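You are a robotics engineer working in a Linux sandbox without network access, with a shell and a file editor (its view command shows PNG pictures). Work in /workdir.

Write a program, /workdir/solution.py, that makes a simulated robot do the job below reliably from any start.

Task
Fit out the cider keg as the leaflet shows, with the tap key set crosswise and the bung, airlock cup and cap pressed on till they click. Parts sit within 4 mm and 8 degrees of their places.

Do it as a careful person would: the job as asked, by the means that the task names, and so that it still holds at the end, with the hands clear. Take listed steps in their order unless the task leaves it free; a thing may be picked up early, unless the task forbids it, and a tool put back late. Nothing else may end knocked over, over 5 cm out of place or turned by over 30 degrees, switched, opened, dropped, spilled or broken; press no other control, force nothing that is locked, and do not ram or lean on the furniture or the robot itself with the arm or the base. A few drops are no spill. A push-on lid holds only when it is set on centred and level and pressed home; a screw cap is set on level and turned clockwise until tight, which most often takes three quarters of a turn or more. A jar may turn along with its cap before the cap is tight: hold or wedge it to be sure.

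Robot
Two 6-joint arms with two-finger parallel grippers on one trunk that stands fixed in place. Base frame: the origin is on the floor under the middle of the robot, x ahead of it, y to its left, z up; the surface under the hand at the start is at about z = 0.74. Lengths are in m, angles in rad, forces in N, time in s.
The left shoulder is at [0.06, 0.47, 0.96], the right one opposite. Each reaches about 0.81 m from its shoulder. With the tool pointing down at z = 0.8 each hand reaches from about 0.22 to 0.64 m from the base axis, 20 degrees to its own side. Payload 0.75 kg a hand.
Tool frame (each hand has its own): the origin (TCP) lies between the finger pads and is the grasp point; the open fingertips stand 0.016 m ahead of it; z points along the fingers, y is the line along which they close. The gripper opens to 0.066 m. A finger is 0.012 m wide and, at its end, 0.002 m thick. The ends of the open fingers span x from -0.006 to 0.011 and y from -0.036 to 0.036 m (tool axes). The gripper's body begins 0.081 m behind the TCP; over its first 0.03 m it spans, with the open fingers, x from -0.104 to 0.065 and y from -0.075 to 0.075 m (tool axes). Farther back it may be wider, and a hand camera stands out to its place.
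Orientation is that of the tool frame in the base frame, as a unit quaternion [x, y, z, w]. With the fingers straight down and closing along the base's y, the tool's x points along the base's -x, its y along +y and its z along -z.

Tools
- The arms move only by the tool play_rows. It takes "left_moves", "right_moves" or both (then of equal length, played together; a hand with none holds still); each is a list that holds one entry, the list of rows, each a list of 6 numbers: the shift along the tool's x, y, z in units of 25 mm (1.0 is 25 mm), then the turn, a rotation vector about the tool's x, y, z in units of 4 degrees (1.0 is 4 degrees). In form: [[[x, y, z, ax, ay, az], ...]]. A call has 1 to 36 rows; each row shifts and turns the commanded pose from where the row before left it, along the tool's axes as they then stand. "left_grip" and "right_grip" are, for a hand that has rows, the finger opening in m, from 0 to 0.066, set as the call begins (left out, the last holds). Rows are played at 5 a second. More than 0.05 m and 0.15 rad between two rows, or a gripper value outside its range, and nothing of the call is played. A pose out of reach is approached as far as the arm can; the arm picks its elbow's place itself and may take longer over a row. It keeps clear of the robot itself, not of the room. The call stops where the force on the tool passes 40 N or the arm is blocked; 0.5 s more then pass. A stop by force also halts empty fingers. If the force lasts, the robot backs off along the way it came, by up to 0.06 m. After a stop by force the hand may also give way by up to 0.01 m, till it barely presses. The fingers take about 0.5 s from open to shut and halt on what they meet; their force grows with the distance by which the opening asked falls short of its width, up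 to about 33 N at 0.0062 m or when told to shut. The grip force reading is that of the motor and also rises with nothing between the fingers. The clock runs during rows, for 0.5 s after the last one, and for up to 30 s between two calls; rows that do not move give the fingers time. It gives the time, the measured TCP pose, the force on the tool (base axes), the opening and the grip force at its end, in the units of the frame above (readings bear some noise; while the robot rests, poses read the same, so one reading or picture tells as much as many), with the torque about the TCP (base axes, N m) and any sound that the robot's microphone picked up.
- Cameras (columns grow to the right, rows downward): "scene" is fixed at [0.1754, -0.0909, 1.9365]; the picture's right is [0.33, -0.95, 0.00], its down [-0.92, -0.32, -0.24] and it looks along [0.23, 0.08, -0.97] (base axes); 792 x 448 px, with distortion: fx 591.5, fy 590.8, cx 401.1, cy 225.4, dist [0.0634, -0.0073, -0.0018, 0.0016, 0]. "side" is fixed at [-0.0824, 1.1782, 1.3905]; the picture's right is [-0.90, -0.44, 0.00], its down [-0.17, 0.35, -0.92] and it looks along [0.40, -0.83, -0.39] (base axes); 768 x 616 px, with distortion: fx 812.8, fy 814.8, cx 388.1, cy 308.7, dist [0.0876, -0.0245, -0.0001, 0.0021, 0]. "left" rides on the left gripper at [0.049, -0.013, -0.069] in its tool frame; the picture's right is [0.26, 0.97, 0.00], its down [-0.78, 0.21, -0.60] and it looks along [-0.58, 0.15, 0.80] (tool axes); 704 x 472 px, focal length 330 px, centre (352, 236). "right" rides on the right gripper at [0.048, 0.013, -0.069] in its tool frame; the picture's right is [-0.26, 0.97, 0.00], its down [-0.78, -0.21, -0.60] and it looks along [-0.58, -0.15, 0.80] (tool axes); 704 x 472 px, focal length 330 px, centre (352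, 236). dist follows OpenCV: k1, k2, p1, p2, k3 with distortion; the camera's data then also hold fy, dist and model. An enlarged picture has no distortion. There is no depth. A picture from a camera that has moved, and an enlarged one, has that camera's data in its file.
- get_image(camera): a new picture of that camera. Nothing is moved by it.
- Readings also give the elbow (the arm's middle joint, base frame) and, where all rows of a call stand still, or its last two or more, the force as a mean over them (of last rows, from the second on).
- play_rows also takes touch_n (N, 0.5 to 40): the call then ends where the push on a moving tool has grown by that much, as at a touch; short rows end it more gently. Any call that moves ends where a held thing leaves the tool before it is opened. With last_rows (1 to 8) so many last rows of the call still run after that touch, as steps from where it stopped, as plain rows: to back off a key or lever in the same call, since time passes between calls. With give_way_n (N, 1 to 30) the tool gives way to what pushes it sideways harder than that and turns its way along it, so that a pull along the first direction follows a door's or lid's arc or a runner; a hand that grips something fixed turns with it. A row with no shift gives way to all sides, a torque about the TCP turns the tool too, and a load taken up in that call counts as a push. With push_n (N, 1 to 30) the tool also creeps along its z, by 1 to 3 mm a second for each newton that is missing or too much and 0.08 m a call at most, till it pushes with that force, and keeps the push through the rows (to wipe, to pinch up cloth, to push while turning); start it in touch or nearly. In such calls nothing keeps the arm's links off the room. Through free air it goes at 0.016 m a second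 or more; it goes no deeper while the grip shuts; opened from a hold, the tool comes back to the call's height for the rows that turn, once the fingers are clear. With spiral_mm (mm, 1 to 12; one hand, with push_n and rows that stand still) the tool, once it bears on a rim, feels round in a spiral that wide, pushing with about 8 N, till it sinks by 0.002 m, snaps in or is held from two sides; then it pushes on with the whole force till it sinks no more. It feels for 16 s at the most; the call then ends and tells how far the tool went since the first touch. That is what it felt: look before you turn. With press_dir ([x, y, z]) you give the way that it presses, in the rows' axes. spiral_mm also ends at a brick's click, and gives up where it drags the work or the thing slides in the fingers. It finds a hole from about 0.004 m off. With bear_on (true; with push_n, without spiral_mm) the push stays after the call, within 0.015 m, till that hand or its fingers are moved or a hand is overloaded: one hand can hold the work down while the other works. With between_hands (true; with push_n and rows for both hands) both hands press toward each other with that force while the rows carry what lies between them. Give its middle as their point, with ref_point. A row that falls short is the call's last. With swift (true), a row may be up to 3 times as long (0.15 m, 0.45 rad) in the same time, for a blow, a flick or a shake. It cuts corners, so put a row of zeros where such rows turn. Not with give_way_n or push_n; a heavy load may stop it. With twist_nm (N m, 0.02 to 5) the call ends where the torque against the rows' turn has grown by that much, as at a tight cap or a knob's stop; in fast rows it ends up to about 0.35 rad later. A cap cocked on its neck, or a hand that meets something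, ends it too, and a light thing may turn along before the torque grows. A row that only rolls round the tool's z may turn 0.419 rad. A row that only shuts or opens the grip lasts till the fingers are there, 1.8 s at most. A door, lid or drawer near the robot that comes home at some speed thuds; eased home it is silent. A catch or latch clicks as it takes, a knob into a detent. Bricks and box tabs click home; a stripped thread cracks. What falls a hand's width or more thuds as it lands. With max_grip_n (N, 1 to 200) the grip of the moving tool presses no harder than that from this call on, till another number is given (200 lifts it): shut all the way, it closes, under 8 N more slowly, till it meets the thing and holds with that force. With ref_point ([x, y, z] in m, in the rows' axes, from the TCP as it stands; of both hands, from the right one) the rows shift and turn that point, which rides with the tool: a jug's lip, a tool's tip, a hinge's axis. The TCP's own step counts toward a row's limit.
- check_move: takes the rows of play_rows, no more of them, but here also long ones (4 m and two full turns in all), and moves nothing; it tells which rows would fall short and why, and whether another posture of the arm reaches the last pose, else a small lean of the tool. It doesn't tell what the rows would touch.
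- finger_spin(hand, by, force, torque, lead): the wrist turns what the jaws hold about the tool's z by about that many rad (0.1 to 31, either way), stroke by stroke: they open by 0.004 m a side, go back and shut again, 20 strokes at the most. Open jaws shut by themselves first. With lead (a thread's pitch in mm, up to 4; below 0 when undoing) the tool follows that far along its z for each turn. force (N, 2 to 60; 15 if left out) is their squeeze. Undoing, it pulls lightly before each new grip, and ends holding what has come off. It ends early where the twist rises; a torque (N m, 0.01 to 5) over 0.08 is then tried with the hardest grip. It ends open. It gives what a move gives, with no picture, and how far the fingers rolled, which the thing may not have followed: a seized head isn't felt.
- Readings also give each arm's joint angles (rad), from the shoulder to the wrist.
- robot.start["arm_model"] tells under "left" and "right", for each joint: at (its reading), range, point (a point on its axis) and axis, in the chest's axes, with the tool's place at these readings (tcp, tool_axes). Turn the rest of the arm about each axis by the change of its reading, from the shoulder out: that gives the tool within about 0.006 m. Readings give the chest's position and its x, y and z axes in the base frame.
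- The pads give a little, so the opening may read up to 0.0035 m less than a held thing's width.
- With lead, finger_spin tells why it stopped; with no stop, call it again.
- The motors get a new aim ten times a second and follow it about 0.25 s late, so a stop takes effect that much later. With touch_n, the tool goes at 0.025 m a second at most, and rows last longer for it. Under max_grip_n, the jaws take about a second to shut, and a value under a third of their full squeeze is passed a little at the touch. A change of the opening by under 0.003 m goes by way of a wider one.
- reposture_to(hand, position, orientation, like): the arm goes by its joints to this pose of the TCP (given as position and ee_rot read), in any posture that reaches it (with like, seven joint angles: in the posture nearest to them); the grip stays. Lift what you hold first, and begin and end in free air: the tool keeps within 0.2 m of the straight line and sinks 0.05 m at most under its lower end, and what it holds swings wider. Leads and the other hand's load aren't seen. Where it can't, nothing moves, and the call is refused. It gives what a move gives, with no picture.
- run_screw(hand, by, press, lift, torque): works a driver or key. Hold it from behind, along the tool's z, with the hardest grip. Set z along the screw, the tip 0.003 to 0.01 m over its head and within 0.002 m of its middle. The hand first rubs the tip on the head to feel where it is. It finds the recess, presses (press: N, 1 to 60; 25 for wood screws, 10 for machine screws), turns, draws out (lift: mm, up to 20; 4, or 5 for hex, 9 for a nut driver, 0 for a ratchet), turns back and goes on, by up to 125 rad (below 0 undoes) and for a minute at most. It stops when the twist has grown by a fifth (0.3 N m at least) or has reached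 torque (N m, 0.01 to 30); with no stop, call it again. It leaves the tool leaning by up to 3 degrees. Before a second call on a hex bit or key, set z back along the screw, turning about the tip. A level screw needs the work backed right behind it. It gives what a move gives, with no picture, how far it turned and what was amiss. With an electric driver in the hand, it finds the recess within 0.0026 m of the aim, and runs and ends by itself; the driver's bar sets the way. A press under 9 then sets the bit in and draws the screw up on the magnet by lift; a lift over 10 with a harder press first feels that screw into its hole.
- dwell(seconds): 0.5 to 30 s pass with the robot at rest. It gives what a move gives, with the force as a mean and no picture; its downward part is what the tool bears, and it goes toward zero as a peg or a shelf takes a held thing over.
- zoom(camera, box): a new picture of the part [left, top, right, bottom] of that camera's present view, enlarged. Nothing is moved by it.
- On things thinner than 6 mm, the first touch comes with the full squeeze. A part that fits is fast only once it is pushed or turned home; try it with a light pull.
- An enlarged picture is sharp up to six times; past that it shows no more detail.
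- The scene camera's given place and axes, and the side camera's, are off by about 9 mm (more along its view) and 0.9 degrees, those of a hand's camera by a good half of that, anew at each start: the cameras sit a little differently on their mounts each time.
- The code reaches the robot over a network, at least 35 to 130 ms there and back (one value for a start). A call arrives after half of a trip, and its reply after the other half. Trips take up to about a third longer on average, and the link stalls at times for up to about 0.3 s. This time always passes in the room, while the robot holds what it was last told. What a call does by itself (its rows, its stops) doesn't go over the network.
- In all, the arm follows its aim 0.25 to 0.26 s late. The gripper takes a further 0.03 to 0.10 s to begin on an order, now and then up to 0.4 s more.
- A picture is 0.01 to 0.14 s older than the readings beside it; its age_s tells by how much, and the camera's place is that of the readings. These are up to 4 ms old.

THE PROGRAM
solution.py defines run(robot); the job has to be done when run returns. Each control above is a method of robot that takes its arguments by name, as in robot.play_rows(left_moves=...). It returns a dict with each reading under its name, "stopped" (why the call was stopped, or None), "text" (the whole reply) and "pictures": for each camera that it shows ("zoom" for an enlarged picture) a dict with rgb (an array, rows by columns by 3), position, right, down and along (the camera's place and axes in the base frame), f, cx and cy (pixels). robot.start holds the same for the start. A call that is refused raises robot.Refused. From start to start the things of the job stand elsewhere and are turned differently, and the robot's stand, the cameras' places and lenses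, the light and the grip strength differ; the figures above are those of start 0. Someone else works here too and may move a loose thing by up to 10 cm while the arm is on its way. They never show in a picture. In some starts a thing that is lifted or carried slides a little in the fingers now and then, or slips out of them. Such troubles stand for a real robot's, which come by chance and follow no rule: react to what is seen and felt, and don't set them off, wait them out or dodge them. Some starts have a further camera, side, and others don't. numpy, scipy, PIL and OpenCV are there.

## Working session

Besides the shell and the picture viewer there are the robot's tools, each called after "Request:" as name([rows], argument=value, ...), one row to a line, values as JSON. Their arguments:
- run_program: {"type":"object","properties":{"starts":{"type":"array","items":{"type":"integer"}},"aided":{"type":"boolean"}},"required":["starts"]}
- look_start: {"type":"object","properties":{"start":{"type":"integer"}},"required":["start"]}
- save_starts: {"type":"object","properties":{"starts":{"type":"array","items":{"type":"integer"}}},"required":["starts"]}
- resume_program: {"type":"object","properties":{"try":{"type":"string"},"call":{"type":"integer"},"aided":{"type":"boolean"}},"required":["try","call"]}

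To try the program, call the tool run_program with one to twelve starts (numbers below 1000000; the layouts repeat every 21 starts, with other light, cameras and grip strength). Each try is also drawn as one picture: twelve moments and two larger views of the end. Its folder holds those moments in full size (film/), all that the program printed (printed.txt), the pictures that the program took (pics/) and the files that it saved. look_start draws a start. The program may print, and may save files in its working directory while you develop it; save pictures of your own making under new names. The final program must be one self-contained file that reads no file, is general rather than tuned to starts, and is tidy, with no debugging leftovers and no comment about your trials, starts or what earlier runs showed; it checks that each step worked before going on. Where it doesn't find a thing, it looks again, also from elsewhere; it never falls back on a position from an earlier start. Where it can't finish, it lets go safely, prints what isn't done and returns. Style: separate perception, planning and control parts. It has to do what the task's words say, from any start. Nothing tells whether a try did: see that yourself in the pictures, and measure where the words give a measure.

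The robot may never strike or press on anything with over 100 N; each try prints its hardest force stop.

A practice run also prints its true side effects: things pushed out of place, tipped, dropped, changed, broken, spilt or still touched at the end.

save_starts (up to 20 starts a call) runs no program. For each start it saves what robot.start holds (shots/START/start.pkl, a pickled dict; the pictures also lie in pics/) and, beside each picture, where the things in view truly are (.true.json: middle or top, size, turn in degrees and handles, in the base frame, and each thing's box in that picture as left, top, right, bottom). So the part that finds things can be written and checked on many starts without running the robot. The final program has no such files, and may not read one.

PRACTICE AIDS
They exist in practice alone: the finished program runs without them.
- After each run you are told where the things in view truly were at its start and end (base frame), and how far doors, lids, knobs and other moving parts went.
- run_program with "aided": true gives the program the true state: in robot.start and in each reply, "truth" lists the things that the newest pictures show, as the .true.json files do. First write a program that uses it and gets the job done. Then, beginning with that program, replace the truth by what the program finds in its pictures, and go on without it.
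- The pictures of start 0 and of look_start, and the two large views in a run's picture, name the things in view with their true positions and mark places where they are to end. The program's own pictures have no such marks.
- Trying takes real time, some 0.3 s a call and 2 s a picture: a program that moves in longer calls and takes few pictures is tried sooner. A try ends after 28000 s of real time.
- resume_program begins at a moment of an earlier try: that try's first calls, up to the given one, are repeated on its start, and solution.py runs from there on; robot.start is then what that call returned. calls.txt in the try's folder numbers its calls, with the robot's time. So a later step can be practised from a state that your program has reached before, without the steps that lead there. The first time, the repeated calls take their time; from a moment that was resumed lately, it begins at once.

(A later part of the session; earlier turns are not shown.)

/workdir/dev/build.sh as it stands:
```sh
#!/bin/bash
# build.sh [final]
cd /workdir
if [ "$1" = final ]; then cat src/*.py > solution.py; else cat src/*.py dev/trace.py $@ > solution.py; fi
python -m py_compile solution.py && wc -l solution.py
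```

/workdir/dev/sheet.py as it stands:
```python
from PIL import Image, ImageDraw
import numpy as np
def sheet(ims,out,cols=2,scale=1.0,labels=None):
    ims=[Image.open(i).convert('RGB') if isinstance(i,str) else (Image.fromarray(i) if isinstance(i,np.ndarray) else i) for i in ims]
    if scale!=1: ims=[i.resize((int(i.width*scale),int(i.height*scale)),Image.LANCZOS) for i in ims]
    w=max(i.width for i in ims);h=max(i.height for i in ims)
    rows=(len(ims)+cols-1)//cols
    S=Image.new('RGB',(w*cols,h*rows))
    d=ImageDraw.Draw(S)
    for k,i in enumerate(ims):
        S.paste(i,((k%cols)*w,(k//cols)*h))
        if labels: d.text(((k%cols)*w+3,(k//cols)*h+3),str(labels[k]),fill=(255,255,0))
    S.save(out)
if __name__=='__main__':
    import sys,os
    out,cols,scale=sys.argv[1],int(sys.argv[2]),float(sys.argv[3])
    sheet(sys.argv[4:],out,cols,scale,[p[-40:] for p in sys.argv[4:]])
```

```bash
cd /workdir; bash dev/build.sh; cat dev/trace.py; sed -n 120,182p src/f_plan.py
```

```text
2089 solution.py


# ---------------------------------------------------------------- dev trace (not in the final file)
import pickle as _pk, time as _tm, traceback as _tb, copy as _cp
np.set_printoptions(precision=1, suppress=True, linewidth=220)
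_out = open('log.txt', 'w'); _print = print
def print(*a, loud=False, **k):
    _print(*a, file=_out, flush=True)
    if loud: _print(*a)
_T = dict(calls=[], meas=[], moves=[], npic=0, truth={})
class _Rob:
    def __init__(s, r): s.r = r; s.start = r.start; s.Refused = r.Refused
    def __getattr__(s, k):
        def f(**a):
            out = getattr(s.r, k)(**a)
            rec = {x: y for x, y in out.items() if x != 'pictures'}
            rec['pictures'] = {c: {x: y for x, y in p.items() if x != 'rgb'} for c, p in out.get('pictures', {}).items()}
            _T['calls'].append((k, a, rec)); _T['npic'] += len(rec['pictures'])
            for t in out.get('truth') or []: _T['truth'][t['name']] = t
            if k == 'play_rows':
                known = ('time', 'left', 'right', 'chest')
                odd = [l for l in out['text'].split('\n') if l.strip() and not l.startswith(known)]
                odd = [l for l in odd if not l.startswith(('Played', 'stops so far'))]
                if odd: print('   #%d TEXT' % len(_T['calls']), ' | '.join(odd)[:300])
            return out
        return f
def _n(): return '#%d' % len(_T['calls'])
def _s(v): return '[' + ' '.join('%.1f' % x for x in v) + ']'
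def _st(step): return _s(step[:3] / MM) + _s(step[3:] / DEG)
def _wrap(cls, name, before=None, after=None):
    old = getattr(cls, name)
    def new(self, *a, **k):
        c = before(self, *a, **k) if before else None
        out = old(self, *a, **k)
        if after: after(self, c, out, *a, **k)
        return out
    setattr(cls, name, new)
def _view(self, c, out, *a, **k): out.call = len(_T['calls'])
_wrap(Sight, 'view', after=_view)
def _match(self, c, out, view, name, shape, covers, noise):
    fit, prior = out; B = self.belief; e = B[name]
    _T['meas'].append(dict(call=view.call, name=name, cam=self.aligned(view).frame, camera=view.camera, expected=e, frame=fit.frame, score=fit.score, prior=prior,
                           value=dict(B.value), parent=dict(B.parent), joints=dict(B.joints), opening=dict(B.opening)))
    if view.camera != 'scene' or name != 'key' or fit.score > 0.45:
        print('   #%d see %s/%s %.2f n%d d%s sd%s' % (view.call, view.camera[0], name, fit.score, fit.count, _st(step_between(e, fit.frame)), _s(np.sqrt(np.diag(prior))[:3] / MM)))
_wrap(Sight, 'match', after=_match)
def _search(self, c, out, view, name, *a):
    print('  ', _n(), 'search', view.camera, name, out and _s(apply(self.belief[name], SHAPES[name].middle) / MM) + ' tilt %.0f' % (angle_between(self.belief[name][:3, 2], UP) / DEG))
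_wrap(Sight, 'search', after=_search)
def _f0(self, side, *a, **k): return self.belief.joints[side], self.aim[side]
def _f1(self, c, out, side, path, pace, free=True, **k):
    B = self.belief; goal = B.arms[side].tool(path[-1])
    _T['moves'].append(dict(call=len(_T['calls']), side=side, q0=c[0], aim0=c[1], path=path - B.value[side], q=B.joints[side], free=free, pace=pace))
    print('   %s move %s %.0fmm short%s F%s' % (_n(), side[0], np.linalg.norm(goal[:3, 3] - B.arms[side].tool(path[0])[:3, 3]) / MM, _st(step_between(B[side], goal)), _s(self.reply[side + '_contact_force'])))
_wrap(Control, 'follow', _f0, _f1)
def _p0(self, side, *a, **k): return self.belief[side]
def _p1(self, c, out, side, *a, **k):
    print('   %s push %s %s moved%s F%s lead%s' % (_n(), side[0], 'push' if a else 'relax', _st(step_between(c, self.belief[side])), _s(self.reply[side + '_contact_force']), _s((self.aim[side] - self.belief.joints[side]) * 1e3)))
_wrap(Control, 'push', _p0, _p1); _wrap(Control, 'relax', _p0, _p1)
def _pl(self, c, out, side, aims, **k):
    import sys
    who = sys._getframe(2).f_code.co_name
    if who in ('tap', 'push'):
        B = self.belief; n = [n for n in PARTS if n in B and B.parent[n] in ('keg', 'bung', 'cup', side)][-1]
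        where = apply(inverse(B[n]), apply(B[side], FINGERTIP)) - SHAPES[n].high[2] * UP
        print('     %s %s%s F%s lead%s' % (_n(), who, _s(where / MM), _s(self.reply[side + '_contact_force']), _s((self.aim[side] - B.joints[side]) * 1e3)))
_wrap(Control, 'play', after=_pl)
_wrap(Control, 'grip', after=lambda self, c, out, side, o, *a: print('   %s grip %s %.0f -> %.1f F%.0f' % (_n(), side[0], o / MM, out / MM, self.reply[side + '_grasp_force'])))
def _gd(c):
    if c.grip is None: return 'o%.0f c%.1f' % (c.opening * 1e3, c.cost)
    G = c.grip.frame; p = G[:3, 3] + G[:3, :3] @ PAD
    return '%s x%.0f z%.0f w%.0f p%.0f o%.0f c%.1f' % (c.side[0].upper(), p[0] * 1e3, p[2] * 1e3, c.grip.width * 1e3, np.arctan2(-G[2, 0] - G[2, 1], -G[2, 2]) / DEG, c.opening * 1e3, c.cost)
for _k in [k for k in vars(Job) if not k.startswith('_') and k not in ('travel', 'approach', 'park', 'look', 'work', 'offset', 'attempt', 'note', 'seated', 'any_loose', 'secure', 'ready_grip', 'note_click', 'let_go', 'close_on', 'glance')]:
    _wrap(Job, _k, lambda self, *a, _k=_k, **k: print(_n(), 't=%.0f' % self.control.reply['time'], _k.upper(), *[_gd(x) if isinstance(x, Choice) else x for x in a if isinstance(x, (str, Choice))]))
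def _look(self, c, out, side, name):
    B = self.belief; seat = B[SEATS[name].base] @ SEATS[name].frame; rel = inverse(seat) @ B[name]
    print('      %s in seat: %s tilt %s' % (name, _s(rel[:3, 3] / MM), _s(rel[:2, 2] / DEG)))
_wrap(Job, 'look', after=_look)
for _k in ('shoving', 'key_turning'):
    _wrap(Planner, _k, after=lambda self, c, out, *a, _k=_k: print('  ', _k, out.side and (out.side, _s(out.frame[:3, 3] / MM), _s(out.move[:2, 3] / MM), '%.0f c%.1f' % (heading_of(out.move) / DEG, out.cost))))
Job.note = lambda self, e: print(_n(), 'SETBACK', e, loud=True)
_run = run
def run(robot):
    t0 = _tm.time(); c0 = _tm.process_time()
    try: _run(_Rob(robot))
    except Exception: print(_n(), _tb.format_exc()[-160:], loud=True); print(_tb.format_exc())
    finally:
        _pk.dump(_T, open('trace.pkl', 'wb')); print('real %.0f s cpu %.0f s calls %d pics %d' % (_tm.time() - t0, _tm.process_time() - c0, len(_T['calls']), _T['npic']), loud=True)
def _save(self, *a, **k):
    keep = lambda o, *skip: {x: y for x, y in vars(o).items() if x not in skip}
    _T.setdefault('states', {})[len(_T['calls']) + _T.get('base', 0)] = _pk.dumps(dict(
        belief=keep(self.belief, 'arms'), control=keep(self.control, 'robot', 'belief', 'reply'), start=_T.get('start'),
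        held=self.held and (self.planner.load(self.held.side), GRIPS[self.planner.load(self.held.side)].index(self.held.grip), keep(self.held, 'grip')),
        job=keep(self, 'belief', 'control', 'sight', 'planner', 'held')))
for _k in ('pick', 'insert', 'press', 'tap', 'recover'): _wrap(Job, _k, _save)
def restore(robot, folder, call):
    """A Job as it was at that call of an earlier try."""
    T = _pk.load(open('/workdir/runs/%s/trace.pkl' % folder, 'rb')); now = robot.start
    first = _pk.load(open('/workdir/shots/%d/start.pkl' % int(folder.split('start')[1]), 'rb'))
    robot.start = first; J = Job(robot); robot.start = now; _T['base'] = call
    if call in T.get('states', {}):
        s = _pk.loads(T['states'][call]); vars(J.belief).update(s['belief']); vars(J.control).update(s['control']); vars(J).update(s['job'])
        if s['held']: J.held = Choice(0, grip=GRIPS[s['held'][0]][s['held'][1]]); vars(J.held).update(s['held'][2])
        J.control.reply = [r for k, a, r in T['calls'][:call - T.get('base', 0)] if 'time' in r][-1]
    else:
        m = [m for m in T['meas'] if m['call'] <= call][-1]
        for k, v in m['value'].items(): J.belief.put(k, v, np.eye(6) * 1e-6 if k in SIDES else spread(0.3 * MM, 0.1 * DEG), m['parent'][k])
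        J.control.read(now); J.control.aim = dict(J.belief.joints)
    return J
    return 2 * tightness(np.minimum(*costs) - 1.5 * MM)


@functools.lru_cache(None)
def hand_over_costs(name):
    """What it costs to pass a part from each grip (rows) to each grip (columns)."""
    grips, turns = GRIPS[name], spins(name, 45)
    return np.array([[hands_apart(turns @ taker.frame, taker.opening(ROOMS[0]), giver.frame, giver.width).min()
                      for taker in grips] for giver in grips]) + HAND_OVER_COST


def keg_pushes():
    """Pushes on the keg's side: tool poses to start from, and the keg's step for each metre pushed."""
    for x, end in itertools.product((-84, -60, 0, 60, 84), (1, -1)):
        point = np.array([x, end * (np.sqrt(barrel_radius(x) ** 2 - 20 ** 2) + HOVER / MM), 116]) * MM
        turns = leaning((np.arange(-60, 61, 20)[:, None] - 90 * end) * DEG, np.arange(20, 81, 10) * DEG).reshape(-1, 3, 3)
        spin = -end * point[0] / KEG_GYRATION ** 2
        yield pose(point - turns @ FINGERTIP, turns), np.array([0, -end, 0, 0, 0, spin]) / (1 + (spin * KEG_GYRATION) ** 2)


def straying(keg, home):
    """How far the keg is out of place, as a share of what may be left at the end."""
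    points = np.array([np.zeros(3), SHAPES["keg"].middle])
    shift = np.linalg.norm(apply(keg, points) - apply(home, points), axis=1).max()
    return max(shift / (44 * MM), abs(heading_of(inverse(home) @ keg)) / (26 * DEG))


class Choice:
    """One way of doing a thing with one hand. The tool's frame and the move are in the thing's frame."""

    def __init__(self, cost, side=None, grip=None, frame=None, opening=None, move=None):
        self.cost, self.side, self.grip, self.frame, self.opening, self.move = cost, side, grip, frame, opening, move

    def total(self):
        return self.cost + self.grip.cost


class Planner:
    """Chooses poses and paths from the belief. All joint angles here are the true ones."""

    def __init__(self, belief):
        self.belief, self.arms = belief, belief.arms
        self.random = np.random.default_rng(0)

    def posture(self, side):
        return self.belief.joints[side] + self.belief.value[side]

    def load(self, side):
        return next((name for name in PARTS if name in self.belief and self.belief.parent[name] == side), None)

    def obstacles(self, *but):
        return [(FIXTURES, np.eye(4)), *self.belief.things(*but)]

    def clearance(self, side, joints, opening, obstacles, load=None):
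        """How far the arm, with a load (name, pose in the hand), stays from the obstacles."""
        balls = hand_balls(round(opening / MM))
        if load is not None:
            points = outline(load[0])
            balls = np.vstack([balls, np.c_[apply(load[1], points[:, :3]), points[:, 3]]])
        elbow, wrist, tool, _ = self.arms[side].chain(joints)
        forearm = wrist[..., None, :] + np.linspace(0.15, 1, 6)[:, None] * (elbow - wrist)[..., None, :]
        return gap(np.concatenate([apply(tool, balls[:, :3]), forearm], -2), np.r_[padded(balls), [42 * MM] * 6],
                   obstacles)
```

Request:
run_program(starts=[9,11,19,1,4,6,8,15,12,14,16,18])

```text
start 9: the program ran to its end; ended at 578 s after 385 calls; force stops 0; side effects: none; picture: runs/031_start9/film.png
truly, at the start (base frame, m): oak keg middle [0.577, 0.142, 0.831], turned 2.0 degrees; tap key middle [0.53, 0.333, 0.811], turned -117.0 degrees; dial thermometer middle [0.359, 0.506, 0.778], turned 151.0 degrees; airlock bell middle [0.501, -0.039, 0.763], turned 63.0 degrees; bored bung middle [0.355, 0.013, 0.755], turned 81.0 degrees; airlock cup middle [0.428, -0.029, 0.779], turned 54.0 degrees; airlock cap middle [0.435, -0.299, 0.753], turned 154.0 degrees; low fitting block middle [0.54, -0.2, 0.754], turned -90.0 degrees; tall fitting block middle [0.545, 0.363, 0.776], turned -117.0 degrees
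truly, at the end (base frame, m): oak keg middle [0.575, 0.117, 0.831], turned 28.0 degrees; tap key middle [0.676, 0.17, 0.815], turned 118.0 degrees; dial thermometer middle [0.506, 0.079, 0.901], turned 60.0 degrees; airlock bell middle [0.55, 0.104, 0.973], turned 84.0 degrees; bored bung middle [0.551, 0.104, 0.918], turned 113.0 degrees; airlock cup middle [0.551, 0.104, 0.951], turned 54.0 degrees; airlock cap middle [0.551, 0.104, 0.99], turned 51.0 degrees
#92 SETBACK the key doesn't go in
#187 SETBACK the bung doesn't go in
real 658 s cpu 48 s calls 385 pics 153

start 11: the program ran to its end; ended at 511 s after 328 calls; force stops 0; side effects: none; picture: runs/031_start11/film.png
truly, at the start (base frame, m): oak keg middle [0.526, 0.03, 0.831], turned -3.0 degrees; tap key middle [0.617, 0.168, 0.811], turned -90.0 degrees; dial thermometer middle [0.581, 0.508, 0.778], turned 136.0 degrees; airlock bell middle [0.395, -0.352, 0.763], turned -71.0 degrees; bored bung middle [0.392, 0.164, 0.755], turned -124.0 degrees; airlock cup middle [0.44, -0.11, 0.779], turned -145.0 degrees; airlock cap middle [0.283, -0.284, 0.753], turned 48.0 degrees; low fitting block middle [0.54, -0.2, 0.754], turned -90.0 degrees; tall fitting block middle [0.617, 0.201, 0.776], turned -90.0 degrees
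truly, at the end (base frame, m): oak keg middle [0.53, 0.002, 0.831], turned -19.0 degrees; tap key middle [0.639, -0.035, 0.815], turned -109.0 degrees; dial thermometer middle [0.455, 0.028, 0.901], turned -21.0 degrees; airlock bell middle [0.503, 0.011, 0.973], turned 59.0 degrees; bored bung middle [0.505, 0.011, 0.918], turned 159.0 degrees; airlock cup middle [0.505, 0.011, 0.951], turned 157.0 degrees; airlock cap middle [0.505, 0.011, 0.989], turned -27.0 degrees
real 559 s cpu 41 s calls 328 pics 122

start 19: the program ran to its end; ended at 470 s after 311 calls; force stops 0; side effects: none; picture: runs/031_start19/film.png
truly, at the start (base frame, m): oak keg middle [0.503, 0.04, 0.831], turned -13.0 degrees; tap key middle [0.576, 0.255, 0.811], turned -67.0 degrees; dial thermometer middle [0.7, 0.395, 0.778], turned -25.0 degrees; airlock bell middle [0.595, -0.326, 0.763], turned -19.0 degrees; bored bung middle [0.455, 0.212, 0.755], turned 16.0 degrees; airlock cup middle [0.641, -0.112, 0.779], turned -137.0 degrees; airlock cap middle [0.525, -0.328, 0.753], turned 72.0 degrees; low fitting block middle [0.54, -0.2, 0.754], turned -90.0 degrees
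truly, at the end (base frame, m): oak keg middle [0.495, 0.018, 0.831], turned 12.0 degrees; tap key middle [0.607, 0.042, 0.815], turned -78.0 degrees; dial thermometer middle [0.417, 0.0, 0.901], turned 109.0 degrees; airlock bell middle [0.467, 0.011, 0.973], turned 66.0 degrees; bored bung middle [0.468, 0.012, 0.918], turned -31.0 degrees; airlock cup middle [0.468, 0.012, 0.951], turned -105.0 degrees; airlock cap middle [0.468, 0.012, 0.989], turned 168.0 degrees
real 514 s cpu 43 s calls 311 pics 119

start 1: the program ran to its end; ended at 233 s after 181 calls; force stops 0; side effects: none; picture: runs/031_start1/film.png
truly, at the start (base frame, m): oak keg middle [0.389, 0.052, 0.831], turned -133.0 degrees; tap key middle [0.619, 0.217, 0.811], turned -115.0 degrees; dial thermometer middle [0.656, 0.155, 0.778], turned 153.0 degrees; airlock bell middle [0.573, -0.348, 0.763], turned 146.0 degrees; bored bung middle [0.393, 0.358, 0.755], turned 50.0 degrees; airlock cup middle [0.626, 0.025, 0.779], turned -132.0 degrees; airlock cap middle [0.457, -0.339, 0.753], turned -56.0 degrees; low fitting block middle [0.54, -0.2, 0.754], turned -90.0 degrees
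truly, at the end (base frame, m): oak keg middle [0.389, 0.052, 0.831], turned -133.0 degrees; tap key middle [0.311, -0.032, 0.815], turned -43.0 degrees; dial thermometer middle [0.705, 0.252, 0.778], turned 148.0 degrees; airlock bell middle [0.573, -0.348, 0.763], turned 146.0 degrees; bored bung middle [0.393, 0.358, 0.755], turned 50.0 degrees; airlock cup middle [0.626, 0.025, 0.779], turned -132.0 degrees; airlock cap middle [0.457, -0.339, 0.753], turned -56.0 degrees
#109 SETBACK the thermometer is not where it was
#125 SETBACK the thermometer is not to be seen
#139 SETBACK the thermometer is not to be seen
#153 SETBACK the thermometer is not to be seen
#167 SETBACK the thermometer is not to be seen
#181 SETBACK the thermometer is not to be seen
#181 tempt(self.fit, name)
    ~~~~~~~~~~~~^^^^^^^^^^^^^^^^
  File "solution.py", line 1962, in attempt
    raise Setback("it failed")
<run_path>.Setback: it failed

real 308 s cpu 34 s calls 181 pics 104

start 4: the program ran to its end; ended at 489 s after 317 calls; force stops 0; side effects: none; picture: runs/031_start4/film.png
truly, at the start (base frame, m): oak keg middle [0.421, -0.026, 0.831], turned -13.0 degrees; tap key middle [0.536, 0.133, 0.811], turned -88.0 degrees; dial thermometer middle [0.347, 0.213, 0.778], turned 114.0 degrees; airlock bell middle [0.638, -0.097, 0.763], turned 5.0 degrees; bored bung middle [0.69, 0.22, 0.755], turned 104.0 degrees; airlock cup middle [0.592, -0.393, 0.779], turned -5.0 degrees; airlock cap middle [0.403, -0.236, 0.753], turned -53.0 degrees
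truly, at the end (base frame, m): oak keg middle [0.421, -0.026, 0.831], turned -13.0 degrees; tap key middle [0.532, -0.051, 0.815], turned -104.0 degrees; dial thermometer middle [0.343, -0.009, 0.901], turned 29.0 degrees; airlock bell middle [0.396, -0.021, 0.973], turned 23.0 degrees; bored bung middle [0.394, -0.02, 0.918], turned 96.0 degrees; airlock cup middle [0.394, -0.02, 0.951], turned -6.0 degrees; airlock cap middle [0.394, -0.02, 0.989], turned -105.0 degrees
#238 SETBACK the cap is not where it was
real 537 s cpu 40 s calls 317 pics 117

start 6: the program ran to its end; ended at 420 s after 289 calls; force stops 0; side effects: none; picture: runs/031_start6/film.png
truly, at the start (base frame, m): oak keg middle [0.383, -0.084, 0.831], turned -6.0 degrees; tap key middle [0.546, 0.287, 0.811], turned -74.0 degrees; dial thermometer middle [0.365, 0.322, 0.778], turned -133.0 degrees; airlock bell middle [0.589, -0.106, 0.763], turned -64.0 degrees; bored bung middle [0.601, 0.108, 0.755], turned 83.0 degrees; airlock cup middle [0.585, -0.417, 0.779], turned 128.0 degrees; airlock cap middle [0.411, -0.267, 0.753], turned 26.0 degrees; low fitting block middle [0.54, -0.25, 0.754], turned -90.0 degrees
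truly, at the end (base frame, m): oak keg middle [0.383, -0.084, 0.831], turned -6.0 degrees; tap key middle [0.497, -0.097, 0.815], turned -97.0 degrees; dial thermometer middle [0.304, -0.076, 0.901], turned -101.0 degrees; airlock bell middle [0.357, -0.08, 0.973], turned -54.0 degrees; bored bung middle [0.356, -0.081, 0.918], turned 80.0 degrees; airlock cup middle [0.356, -0.081, 0.951], turned 128.0 degrees; airlock cap middle [0.356, -0.081, 0.989], turned -30.0 degrees
real 460 s cpu 39 s calls 289 pics 103

start 8: the program ran to its end; ended at 582 s after 383 calls; force stops 0; side effects: ck bell is still touched; picture: runs/031_start8/film.png
truly, at the start (base frame, m): oak keg middle [0.543, -0.035, 0.831], turned -66.0 degrees; tap key middle [0.535, 0.296, 0.811], turned -80.0 degrees; dial thermometer middle [0.461, 0.334, 0.778], turned 132.0 degrees; airlock bell middle [0.517, -0.291, 0.763], turned -22.0 degrees; bored bung middle [0.293, 0.251, 0.755], turned -171.0 degrees; airlock cup middle [0.343, -0.269, 0.779], turned 78.0 degrees; airlock cap middle [0.411, -0.258, 0.753], turned 58.0 degrees; tall fitting block middle [0.529, 0.329, 0.776], turned -80.0 degrees; low fitting block middle [0.59, -0.25, 0.754], turned -90.0 degrees
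truly, at the end (base frame, m): oak keg middle [0.543, -0.035, 0.831], turned -66.0 degrees; tap key middle [0.589, -0.14, 0.815], turned -157.0 degrees; dial thermometer middle [0.511, 0.038, 0.901], turned 37.0 degrees; airlock bell middle [0.534, -0.011, 1.013], turned -134.0 degrees; bored bung middle [0.532, -0.01, 0.918], turned 90.0 degrees; airlock cup middle [0.533, -0.011, 0.951], turned -171.0 degrees; airlock cap middle [0.411, -0.258, 0.753], turned 58.0 degrees; low fitting block middle [0.59, -0.25, 0.754], turned -90.0 degrees; tall fitting block middle [0.529, 0.329, 0.776], turned -80.0 degrees; leaflet middle [0.831, -0.236, 0.873], turned -91.0 degrees
#93 SETBACK the thermometer is not where it was
#276 SETBACK the bell doesn't go in
#298 SETBACK the bell doesn't go in
#317 SETBACK the bell doesn't go in
#339 SETBACK the bell doesn't go in
#361 SETBACK the bell doesn't go in
#383 SETBACK the bell doesn't go in
#383 tempt(self.fit, name)
    ~~~~~~~~~~~~^^^^^^^^^^^^^^^^
  File "solution.py", line 1962, in attempt
    raise Setback("it failed")
<run_path>.Setback: it failed

real 648 s cpu 44 s calls 383 pics 168

start 15: the program ran to its end; ended at 482 s after 317 calls; force stops 0; side effects: none; picture: runs/031_start15/film.png
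truly, at the start (base frame, m): oak keg middle [0.559, -0.077, 0.831], turned -86.0 degrees; tap key middle [0.659, 0.202, 0.811], turned -87.0 degrees; dial thermometer middle [0.537, 0.411, 0.778], turned -67.0 degrees; airlock bell middle [0.477, -0.415, 0.763], turned 63.0 degrees; bored bung middle [0.512, 0.114, 0.755], turned 107.0 degrees; airlock cup middle [0.404, -0.064, 0.779], turned -95.0 degrees; airlock cap middle [0.484, -0.322, 0.753], turned -92.0 degrees; low fitting block middle [0.59, -0.3, 0.754], turned -90.0 degrees
truly, at the end (base frame, m): oak keg middle [0.56, -0.076, 0.831], turned -86.0 degrees; tap key middle [0.568, -0.19, 0.815], turned -176.0 degrees; dial thermometer middle [0.554, 0.002, 0.901], turned -27.0 degrees; airlock bell middle [0.559, -0.05, 0.973], turned 7.0 degrees; bored bung middle [0.558, -0.049, 0.918], turned 40.0 degrees; airlock cup middle [0.558, -0.049, 0.951], turned -38.0 degrees; airlock cap middle [0.558, -0.049, 0.989], turned -146.0 degrees
real 521 s cpu 38 s calls 317 pics 115

start 12: the program ran to its end; ended at 439 s after 308 calls; force stops 0; side effects: none; picture: runs/031_start12/film.png
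truly, at the start (base frame, m): oak keg middle [0.529, -0.047, 0.831], turned 176.0 degrees; tap key middle [0.497, 0.138, 0.811], turned -72.0 degrees; dial thermometer middle [0.409, 0.157, 0.778], turned -127.0 degrees; airlock bell middle [0.371, -0.309, 0.763], turned -158.0 degrees; bored bung middle [0.584, 0.328, 0.755], turned 140.0 degrees; airlock cup middle [0.363, -0.389, 0.779], turned -100.0 degrees; airlock cap middle [0.564, -0.388, 0.753], turned 165.0 degrees; tall fitting block middle [0.488, 0.169, 0.776], turned -72.0 degrees; low fitting block middle [0.54, -0.3, 0.754], turned -90.0 degrees
truly, at the end (base frame, m): oak keg middle [0.529, -0.047, 0.831], turned 176.0 degrees; tap key middle [0.414, -0.039, 0.815], turned -93.0 degrees; dial thermometer middle [0.608, -0.053, 0.901], turned -15.0 degrees; airlock bell middle [0.555, -0.048, 0.973], turned -32.0 degrees; bored bung middle [0.556, -0.049, 0.918], turned 166.0 degrees; airlock cup middle [0.556, -0.049, 0.951], turned -177.0 degrees; airlock cap middle [0.556, -0.049, 0.99], turned 137.0 degrees
#117 SETBACK the bung is not where it was
#149 SETBACK the left hand is held up
real 490 s cpu 32 s calls 308 pics 130

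start 14: the program ran to its end; ended at 350 s after 252 calls; force stops 0; side effects: none; picture: runs/031_start14/film.png
truly, at the start (base frame, m): oak keg middle [0.414, 0.181, 0.831], turned -1.0 degrees; tap key middle [0.549, 0.379, 0.811], turned -88.0 degrees; dial thermometer middle [0.656, 0.432, 0.752], turned -162.0 degrees; airlock bell middle [0.651, 0.083, 0.763], turned 36.0 degrees; bored bung middle [0.439, 0.416, 0.755], turned 33.0 degrees; airlock cup middle [0.343, 0.003, 0.779], turned -136.0 degrees; airlock cap middle [0.451, -0.181, 0.753], turned -69.0 degrees; low fitting block middle [0.54, -0.15, 0.754], turned -90.0 degrees
truly, at the end (base frame, m): oak keg middle [0.414, 0.181, 0.831], turned -1.0 degrees; tap key middle [0.529, 0.18, 0.815], turned 89.0 degrees; dial thermometer middle [0.335, 0.182, 0.901], turned 16.0 degrees; airlock bell middle [0.386, 0.183, 0.973], turned 17.0 degrees; bored bung middle [0.387, 0.182, 0.918], turned -38.0 degrees; airlock cup middle [0.387, 0.182, 0.951], turned -159.0 degrees; airlock cap middle [0.387, 0.182, 0.989], turned -110.0 degrees
real 400 s cpu 25 s calls 252 pics 95

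start 16: the program ran to its end; ended at 485 s after 330 calls; force stops 0; side effects: none; picture: runs/031_start16/film.png
truly, at the start (base frame, m): oak keg middle [0.504, -0.028, 0.831], turned 19.0 degrees; tap key middle [0.649, 0.212, 0.811], turned -129.0 degrees; dial thermometer middle [0.412, 0.325, 0.778], turned -157.0 degrees; airlock bell middle [0.335, -0.342, 0.763], turned 86.0 degrees; bored bung middle [0.481, 0.152, 0.755], turned 161.0 degrees; airlock cup middle [0.446, -0.225, 0.779], turned 14.0 degrees; airlock cap middle [0.513, -0.336, 0.753], turned 125.0 degrees
truly, at the end (base frame, m): oak keg middle [0.504, -0.028, 0.831], turned 19.0 degrees; tap key middle [0.612, 0.009, 0.815], turned 109.0 degrees; dial thermometer middle [0.43, -0.054, 0.901], turned 93.0 degrees; airlock bell middle [0.478, -0.036, 0.973], turned -175.0 degrees; bored bung middle [0.478, -0.037, 0.918], turned 138.0 degrees; airlock cup middle [0.478, -0.037, 0.951], turned -29.0 degrees; airlock cap middle [0.478, -0.037, 0.989], turned -127.0 degrees
#185 SETBACK the cup doesn't go in
real 527 s cpu 37 s calls 330 pics 116

start 18: the program ran to its end; ended at 364 s after 266 calls; force stops 0; side effects: none; picture: runs/031_start18/film.png
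truly, at the start (base frame, m): oak keg middle [0.473, 0.039, 0.831], turned 24.0 degrees; tap key middle [0.487, 0.299, 0.811], turned -120.0 degrees; dial thermometer middle [0.572, 0.368, 0.79], turned -20.0 degrees; airlock bell middle [0.367, -0.12, 0.763], turned 30.0 degrees; bored bung middle [0.676, 0.158, 0.755], turned 66.0 degrees; airlock cup middle [0.382, -0.177, 0.779], turned -10.0 degrees; airlock cap middle [0.51, -0.284, 0.753], turned 0.0 degrees; tall fitting block middle [0.503, 0.328, 0.776], turned -120.0 degrees; low fitting block middle [0.54, -0.2, 0.754], turned -90.0 degrees
truly, at the end (base frame, m): oak keg middle [0.473, 0.039, 0.831], turned 24.0 degrees; tap key middle [0.578, 0.085, 0.815], turned -68.0 degrees; dial thermometer middle [0.4, 0.007, 0.901], turned -59.0 degrees; airlock bell middle [0.447, 0.027, 0.973], turned -52.0 degrees; bored bung middle [0.448, 0.028, 0.918], turned 106.0 degrees; airlock cup middle [0.448, 0.028, 0.951], turned -91.0 degrees; airlock cap middle [0.448, 0.028, 0.989], turned -30.0 degrees
#70 SETBACK the thermometer is not where it was
real 408 s cpu 25 s calls 266 pics 107
```

```bash
cd /workdir; cat dev/dbg.py; L=runs/031_start8/log.txt; n=$(grep -n "PICK bell" $L | head -1 | cut -d: -f1); sed -n "$n,\$p" $L | head -90 | cut -c1-170
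```

```text
import sys,pickle,glob,time,json
sys.path.insert(0,'/workdir/dev')
from sheet import sheet
for f in sorted(glob.glob('/workdir/src/*.py')): exec(compile(open(f).read(),f,'exec'),globals())
np.set_printoptions(precision=2,suppress=True,linewidth=200)
def draw(view,items,scale=1,gamma=0.8):
    im=(255*(np.clip(view.rgb,0,255)/255.)**gamma).astype(np.uint8)
    if scale!=1: im=cv2.resize(im,None,fx=scale,fy=scale,interpolation=cv2.INTER_CUBIC)
    for shape,frame,covers,col in items:
        px=view.pixel_size(apply(frame,shape.middle))
        P,_=visible_edges(view,shape,frame,covers,max(4*px/scale,0.0004))
        for u in (view.project(apply(frame,P))+.5)*scale-.5: cv2.circle(im,tuple(int(round(x*16)) for x in u),12,col,-1,cv2.LINE_AA,4)
    return im
def tool_of(r,h): return pose(r[h+'_position'],Rotation.from_quat(r[h+'_ee_rot']).as_matrix())
def keg_true(t):
    a=t['yaw']*DEG; c=np.array(t['centre'])-0.02725*np.array([np.cos(a),np.sin(a),0]); c[2]=0.74
    return pose(c,rot_about(2,a))
NAMES={'keg':'oak keg','key':'tap key','thermometer':'dial thermometer','bell':'airlock bell','bung':'bored bung','cup':'airlock cup','cap':'airlock cap','low block':'low fitting block','tall block':'tall fitting block','leaflet':'leaflet'}
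def true_pose(n,t):
    if n=='keg': return keg_true(t)
    R=rot_about(2,t['yaw']*DEG)@rot_about(0,t.get('tilt',0)*DEG)
    return pose(np.array(t['centre'])-R@SHAPES[n].middle,R)
def scene_data(s): return pickle.load(open(glob.glob(f'/workdir/runs/0[01][09]_start{s}/data.pkl')[0],'rb'))
def crop(view,T,shape,half=0.05,size=200,items=None):
    a,_=view.aimed(apply(T,shape.middle),half,2*half/size); return draw(a,items if items is not None else [(shape,T,[],(0,255,0))],1)
class Run:
    def __init__(s,name):
        s.dir=glob.glob(f'/workdir/runs/*{name}')[-1]; s.T=pickle.load(open(s.dir+'/trace.pkl','rb')); s.n=int(s.dir.split('start')[-1])
    def view(s,call):
        k,a,rec=s.T['calls'][call-1]; c,p=next(iter(rec['pictures'].items()))
        f=glob.glob(f'{s.dir}/pics/{call:03d}_*.png')+glob.glob(f'{s.dir}/pics/{call+1:03d}_*.png')[:0]
        f=s.files()[sum(len(r[2]['pictures']) for r in s.T['calls'][:call-1])]
        v=View.of(dict(p,rgb=cv2.imread(f)[...,::-1])); v.camera=a['camera']; return v
    def files(s): return [f for f in sorted(glob.glob(s.dir+'/pics/*.png'),key=lambda f:int(f.split('/')[-1].split('_')[0])) if not f.split('/')[-1].startswith('000')]
    def meas(s,call,name=None): return [m for m in s.T['meas'] if m['call']==call and name in (None,m['name'])]
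    def belief(s,m):
        st=pickle.load(open('/workdir/shots/0/start.pkl','rb')); B=Belief({h:Kinematics(h,st) for h in SIDES})
        for k,v in m['value'].items(): B.put(k,v,spread(MM,DEG),m['parent'][k])
        B.joints,B.opening=dict(m['joints']),dict(m['opening']); return B
    def pic(s,call,name=None,half=None,size=400,plain=False):
        v=s.view(call); ms=[m for m in s.meas(call) if m['name'] in SHAPES]
        if not ms: return v.rgb.astype(np.uint8)
        v=v.at(ms[-1]['cam']); fix=lambda m:ms[-1]['cam']@inverse(m['cam'])@m['frame']
        items=[] if plain else [(SHAPES[m['name']],fix(m),[],(0,255,0) if m['score']>least_score(m['name']) else (255,0,255)) for m in ms]
        if name is None: return draw(v,items)
        m=[m for m in ms if m['name']==name][-1]
        return crop(v,fix(m),SHAPES[name],half or SHAPES[name].radius*1.2,size,items)
def save(ims,cols=3,f='/tmp/o.png'):
    H=max(i.shape[0] for i in ims); W=max(i.shape[1] for i in ims); rows=-(-len(ims)//cols); out=np.zeros((rows*H,cols*W,3),np.uint8)
    for k,i in enumerate(ims): out[k//cols*H:k//cols*H+i.shape[0],k%cols*W:k%cols*W+i.shape[1]]=i
    cv2.imwrite(f,out[...,::-1])
START0=pickle.load(open('/workdir/shots/0/start.pkl','rb'))
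def joint_log(R,side):
    """per play_rows call: integrated command (up to the unknown start), joints, torques"""
    A=Kinematics(side,START0); C=None; out=[]
    for i,(k,a,r) in enumerate(R.T['calls']):
        if k not in('play_rows','dwell'): continue
        rows=a.get(side+'_moves',[[]])[0]
        if C is None: C=np.eye(4)
        Cs=[]
        for w in rows: w=np.array(w); C=C@pose(w[:3]*0.025,rot(w[3:]*4*DEG)); Cs.append(C)
        q=np.array(r[side+'_joint angles'])[MOVING_JOINTS]
        out.append(dict(call=i+1,C=C,Cs=Cs,q=q,t=r['time'],tau=A.jacobian(q).T@np.r_[r[side+'_contact_force'],r[side+'_moment']],n=len(rows),stopped=r['stopped']))
    return A,out
#236 t=389 PICK bell
#236 t=389 BRING_IN_REACH bell
#236 t=389 GRASP bell R x0 z10 w22 p180 o44 c7.7
   #237 grip r 44 -> 43.9 F0
   #238 move r 256mm short[0.2 -0.3 0.0][0.0 -0.1 0.0] F[11.2 5.0 -1.9]
   #239 see r/bell 0.70 n87 d[-2.5 -0.4 -2.1][-0.2 0.3 -0.9] sd[0.9 0.7 4.4]
   #240 move r 56mm short[0.5 -0.1 0.6][-0.1 -0.1 -0.2] F[1.6 -0.1 3.3]
   #241 see r/bell 0.75 n127 d[-1.0 0.1 -0.2][-0.1 -0.0 -0.0] sd[0.5 0.5 0.8]
   #242 move r 34mm short[0.3 -0.2 -0.9][-0.2 0.0 -0.1] F[1.9 0.4 2.8]
   #243 see r/bell 0.73 n130 d[-0.5 -0.0 -0.7][-0.0 -0.1 -0.1] sd[0.5 0.5 0.6]
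   #244 move r 20mm short[1.1 0.4 -0.2][-0.0 -0.1 -0.3] F[2.6 1.1 3.1]
   #245 move r 1mm short[-0.2 -0.1 1.2][0.1 -0.3 0.1] F[-7.9 -4.4 3.0]
   #246 grip r 0 -> 21.0 F24
   #247 move r 45mm short[-1.4 0.3 -0.1][0.2 0.1 -0.1] F[-1.2 0.3 -4.9]
   #248 see r/bell 0.66 n108 d[-0.0 0.1 -0.7][0.2 -0.3 -0.0] sd[1.1 0.6 1.1]
#248 t=406 PASS_OVER bell
   #249 move r 540mm short[-1.1 -0.4 -0.4][-0.1 0.1 0.2] F[-5.8 -8.9 -2.2]
   #250 push r relax moved[0.0 0.0 0.0][0.0 0.1 -0.1] F[0.3 0.2 -1.2] lead[0.0 0.0 0.0 0.0 0.0 -2.0]
#250 t=414 GRASP bell L x0 z41 w22 p50 o44 c0.6
   #251 grip l 44 -> 43.9 F0
   #252 move l 394mm short[-1.1 -0.1 1.1][0.0 0.1 -0.1] F[-9.3 -0.4 -4.7]
   #253 see l/bell 0.73 n70 d[2.2 0.5 2.1][-1.7 0.7 1.2] sd[2.3 1.9 1.5]
   #254 move l 56mm short[0.1 0.4 -0.6][-0.3 0.3 0.3] F[11.2 -1.7 2.4]
   #255 see l/bell 0.73 n70 d[0.0 -0.1 0.9][-0.5 0.1 0.3] sd[0.7 0.7 0.7]
   #256 move l 36mm short[0.3 -0.9 -1.4][0.4 0.2 0.0] F[10.5 -1.7 1.2]
   #257 see l/bell 0.75 n70 d[0.2 -0.1 -0.2][-0.6 -0.0 0.1] sd[0.6 0.6 0.6]
   #258 move l 21mm short[0.6 -0.1 -2.3][0.1 0.2 0.2] F[8.3 -2.5 2.1]
   #259 move l 2mm short[0.2 0.2 -0.6][0.3 0.2 -0.2] F[3.7 -1.5 3.1]
   #260 grip l 0 -> 21.1 F24
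   #261 grip r 31 -> 31.0 F0
   #262 move r 55mm short[-0.3 0.6 -2.0][0.1 0.2 0.3] F[6.9 11.9 2.5]
   #263 see l/bell 0.78 n70 d[-1.6 -0.3 -3.7][4.3 -1.4 -2.3] sd[1.3 1.3 1.8]
#263 t=431 INSERT bell o44 c0.8
   #264 move r 705mm short[-0.6 -0.2 2.3][-0.1 -0.2 0.0] F[5.5 -4.1 3.5]
   #265 move l 250mm short[-0.5 1.4 1.1][0.1 -0.2 0.1] F[-11.8 13.0 -6.3]
   #266 see l/keg 0.00 n0 d[0.0 0.0 0.0][0.0 0.0 0.0] sd[1.2 1.2 0.9]
   #266 see l/cup 0.00 n0 d[0.0 0.0 0.0][0.0 0.0 0.0] sd[1.0 1.0 1.2]
   #266 see l/bell 0.85 n67 d[-0.2 -0.1 0.2][0.7 1.3 -0.0] sd[2.2 2.0 2.0]
   #267 see s/keg 0.89 n179 d[0.0 -0.1 0.2][0.0 0.0 -0.1] sd[0.7 0.7 0.6]
   #267 see s/cup 0.79 n112 d[0.0 0.1 0.0][0.0 0.1 -0.0] sd[0.6 0.7 1.0]
   #267 see s/bell 0.69 n21 d[0.6 -0.1 -0.6][0.6 0.7 -0.0] sd[0.8 0.8 1.1]
      bell in seat: [-1.4 -0.5 71.9] tilt [-1.9 -1.6]
   #268 move l 12mm short[0.6 -0.9 0.8][0.0 -0.5 -0.2] F[15.0 -15.1 5.1]
   #269 see l/keg 0.00 n0 d[0.0 0.0 0.0][0.0 0.0 0.0] sd[0.9 1.0 0.9]
   #269 see l/cup 0.60 n36 d[-0.1 0.1 -0.8][0.2 0.3 1.6] sd[0.7 0.8 1.2]
   #269 see l/bell 0.84 n67 d[0.0 -0.0 -0.1][0.0 0.3 0.1] sd[2.2 2.0 2.0]
   #270 see s/keg 0.90 n176 d[0.0 -0.1 0.1][0.0 0.0 -0.0] sd[0.5 0.6 0.6]
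   #270 see s/cup 0.80 n108 d[-0.1 0.1 0.0][-0.0 -0.1 0.1] sd[0.5 0.5 0.8]
   #270 see s/bell 0.71 n22 d[0.2 0.1 -0.1][0.2 0.2 0.0] sd[0.6 0.6 0.9]
      bell in seat: [1.1 0.5 59.8] tilt [-0.2 -0.7]
   #271 move l 16mm short[1.6 -0.3 -1.1][0.0 -0.2 -0.1] F[12.7 -13.0 2.5]
   #272 move l 2mm short[-1.0 -1.3 -0.7][0.2 -0.1 -0.2] F[-8.7 8.2 -2.6]
   #273 move l 2mm short[0.3 0.3 0.9][-0.4 0.0 0.3] F[-10.4 11.0 -4.1]
   #274 TEXT heard: pop
   #274 move l 11mm short[-0.7 0.8 -10.0][0.6 0.6 -0.1] F[7.6 -10.0 9.3]
   #275 see l/keg 0.00 n0 d[0.0 0.0 0.0][0.0 0.0 0.0] sd[0.7 0.8 0.7]
   #275 see l/cup 0.57 n47 d[0.3 -0.0 0.3][0.1 0.2 -2.8] sd[0.6 0.6 0.6]
   #275 see l/bell 0.84 n66 d[0.2 -0.1 -0.3][0.2 0.4 0.1] sd[2.3 1.9 2.0]
   #276 see s/keg 0.91 n175 d[0.0 -0.0 0.1][0.0 0.0 -0.0] sd[0.5 0.5 0.6]
   #276 see s/cup 0.78 n82 d[0.2 -0.1 -0.1][0.1 0.1 0.3] sd[0.5 0.5 0.8]
   #276 see s/bell 0.78 n22 d[-0.2 -0.0 0.1][-0.1 -0.2 -0.0] sd[0.6 0.6 0.9]
      bell in seat: [-1.0 -1.2 41.8] tilt [0.9 0.1]
#276 SETBACK the bell doesn't go in
#276 t=453 RECOVER
   #277 grip r 40 -> 40.0 F0
   #278 move l 30mm short[0.3 -0.6 1.2][0.1 -0.4 -0.0] F[-12.5 13.0 -6.1]
#278 t=456 SURVEY
   #279 move l 688mm short[0.6 0.1 0.8][0.2 0.1 -0.1] F[6.0 5.2 3.1]
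   #281 see s/keg 0.90 n171 d[-0.0 -0.0 0.1][0.0 0.0 -0.0] sd[0.5 0.5 0.6]
   #282 see s/leaflet 0.69 n59 d[-0.0 -0.2 -0.2][0.0 -0.0 -0.0] sd[0.6 0.7 0.8]
   #283 see s/tall block 0.81 n133 d[0.4 0.2 -0.5][-0.1 0.0 -0.1] sd[0.5 0.6 0.7]
   #284 see s/low block 0.89 n118 d[0.0 -0.0 -0.2][-0.0 -0.0 -0.0] sd[0.5 0.5 0.7]
   #285 see s/cap 0.95 n130 d[0.0 -0.0 -0.0][0.0 0.0 -0.0] sd[0.8 0.5 2.8]
#285 t=462 FIT bell
#285 t=462 INSERT bell o44 c0.5
   #286 move l 687mm short[-0.3 -1.8 3.5][-0.6 -0.0 -0.1] F[-12.7 13.1 -5.8]
   #287 see l/keg 0.00 n0 d[0.0 0.0 0.0][0.0 0.0 0.0] sd[1.1 1.1 1.0]
   #287 see l/cup 0.00 n0 d[0.0 0.0 0.0][0.0 0.0 0.0] sd[0.9 0.9 0.9]
   #287 see l/bell 0.76 n70 d[0.3 -0.2 -0.1][-1.2 -1.4 0.0] sd[2.2 2.0 2.0]
   #288 see s/keg 0.89 n180 d[0.0 -0.1 0.1][0.0 0.0 -0.0] sd[0.7 0.7 0.6]
   #288 see s/cup 0.78 n138 d[-0.1 0.1 0.1][0.0 -0.0 -0.0] sd[0.6 0.6 0.8]
   #288 see s/bell 0.83 n25 d[-0.3 0.3 0.7][-0.6 -0.6 -0.0] sd[0.7 0.7 1.1]
      bell in seat: [2.2 -1.2 92.5] tilt [2.1 1.3]
   #289 move l 33mm short[1.4 2.6 -0.2][0.6 -0.2 0.3] F[0.1 -1.0 2.3]
   #290 see l/keg 0.00 n0 d[0.0 0.0 0.0][0.0 0.0 0.0] sd[0.9 0.9 0.9]
   #290 see l/cup 0.60 n37 d[0.3 -0.2 0.1][0.0 0.1 0.2] sd[0.7 0.7 0.9]
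   #290 see l/bell 0.85 n67 d[-0.9 0.4 0.8][0.4 0.8 -0.0] sd[2.2 2.0 2.0]
   #291 see s/keg 0.90 n174 d[0.0 -0.0 0.1][0.0 0.0 -0.0] sd[0.5 0.5 0.6]
   #291 see s/cup 0.79 n101 d[-0.1 0.0 0.0][-0.0 -0.1 -0.1] sd[0.5 0.5 0.8]
   #291 see s/bell 0.71 n22 d[0.5 -0.5 -0.6][0.4 0.5 -0.0] sd[0.6 0.6 0.9]
```

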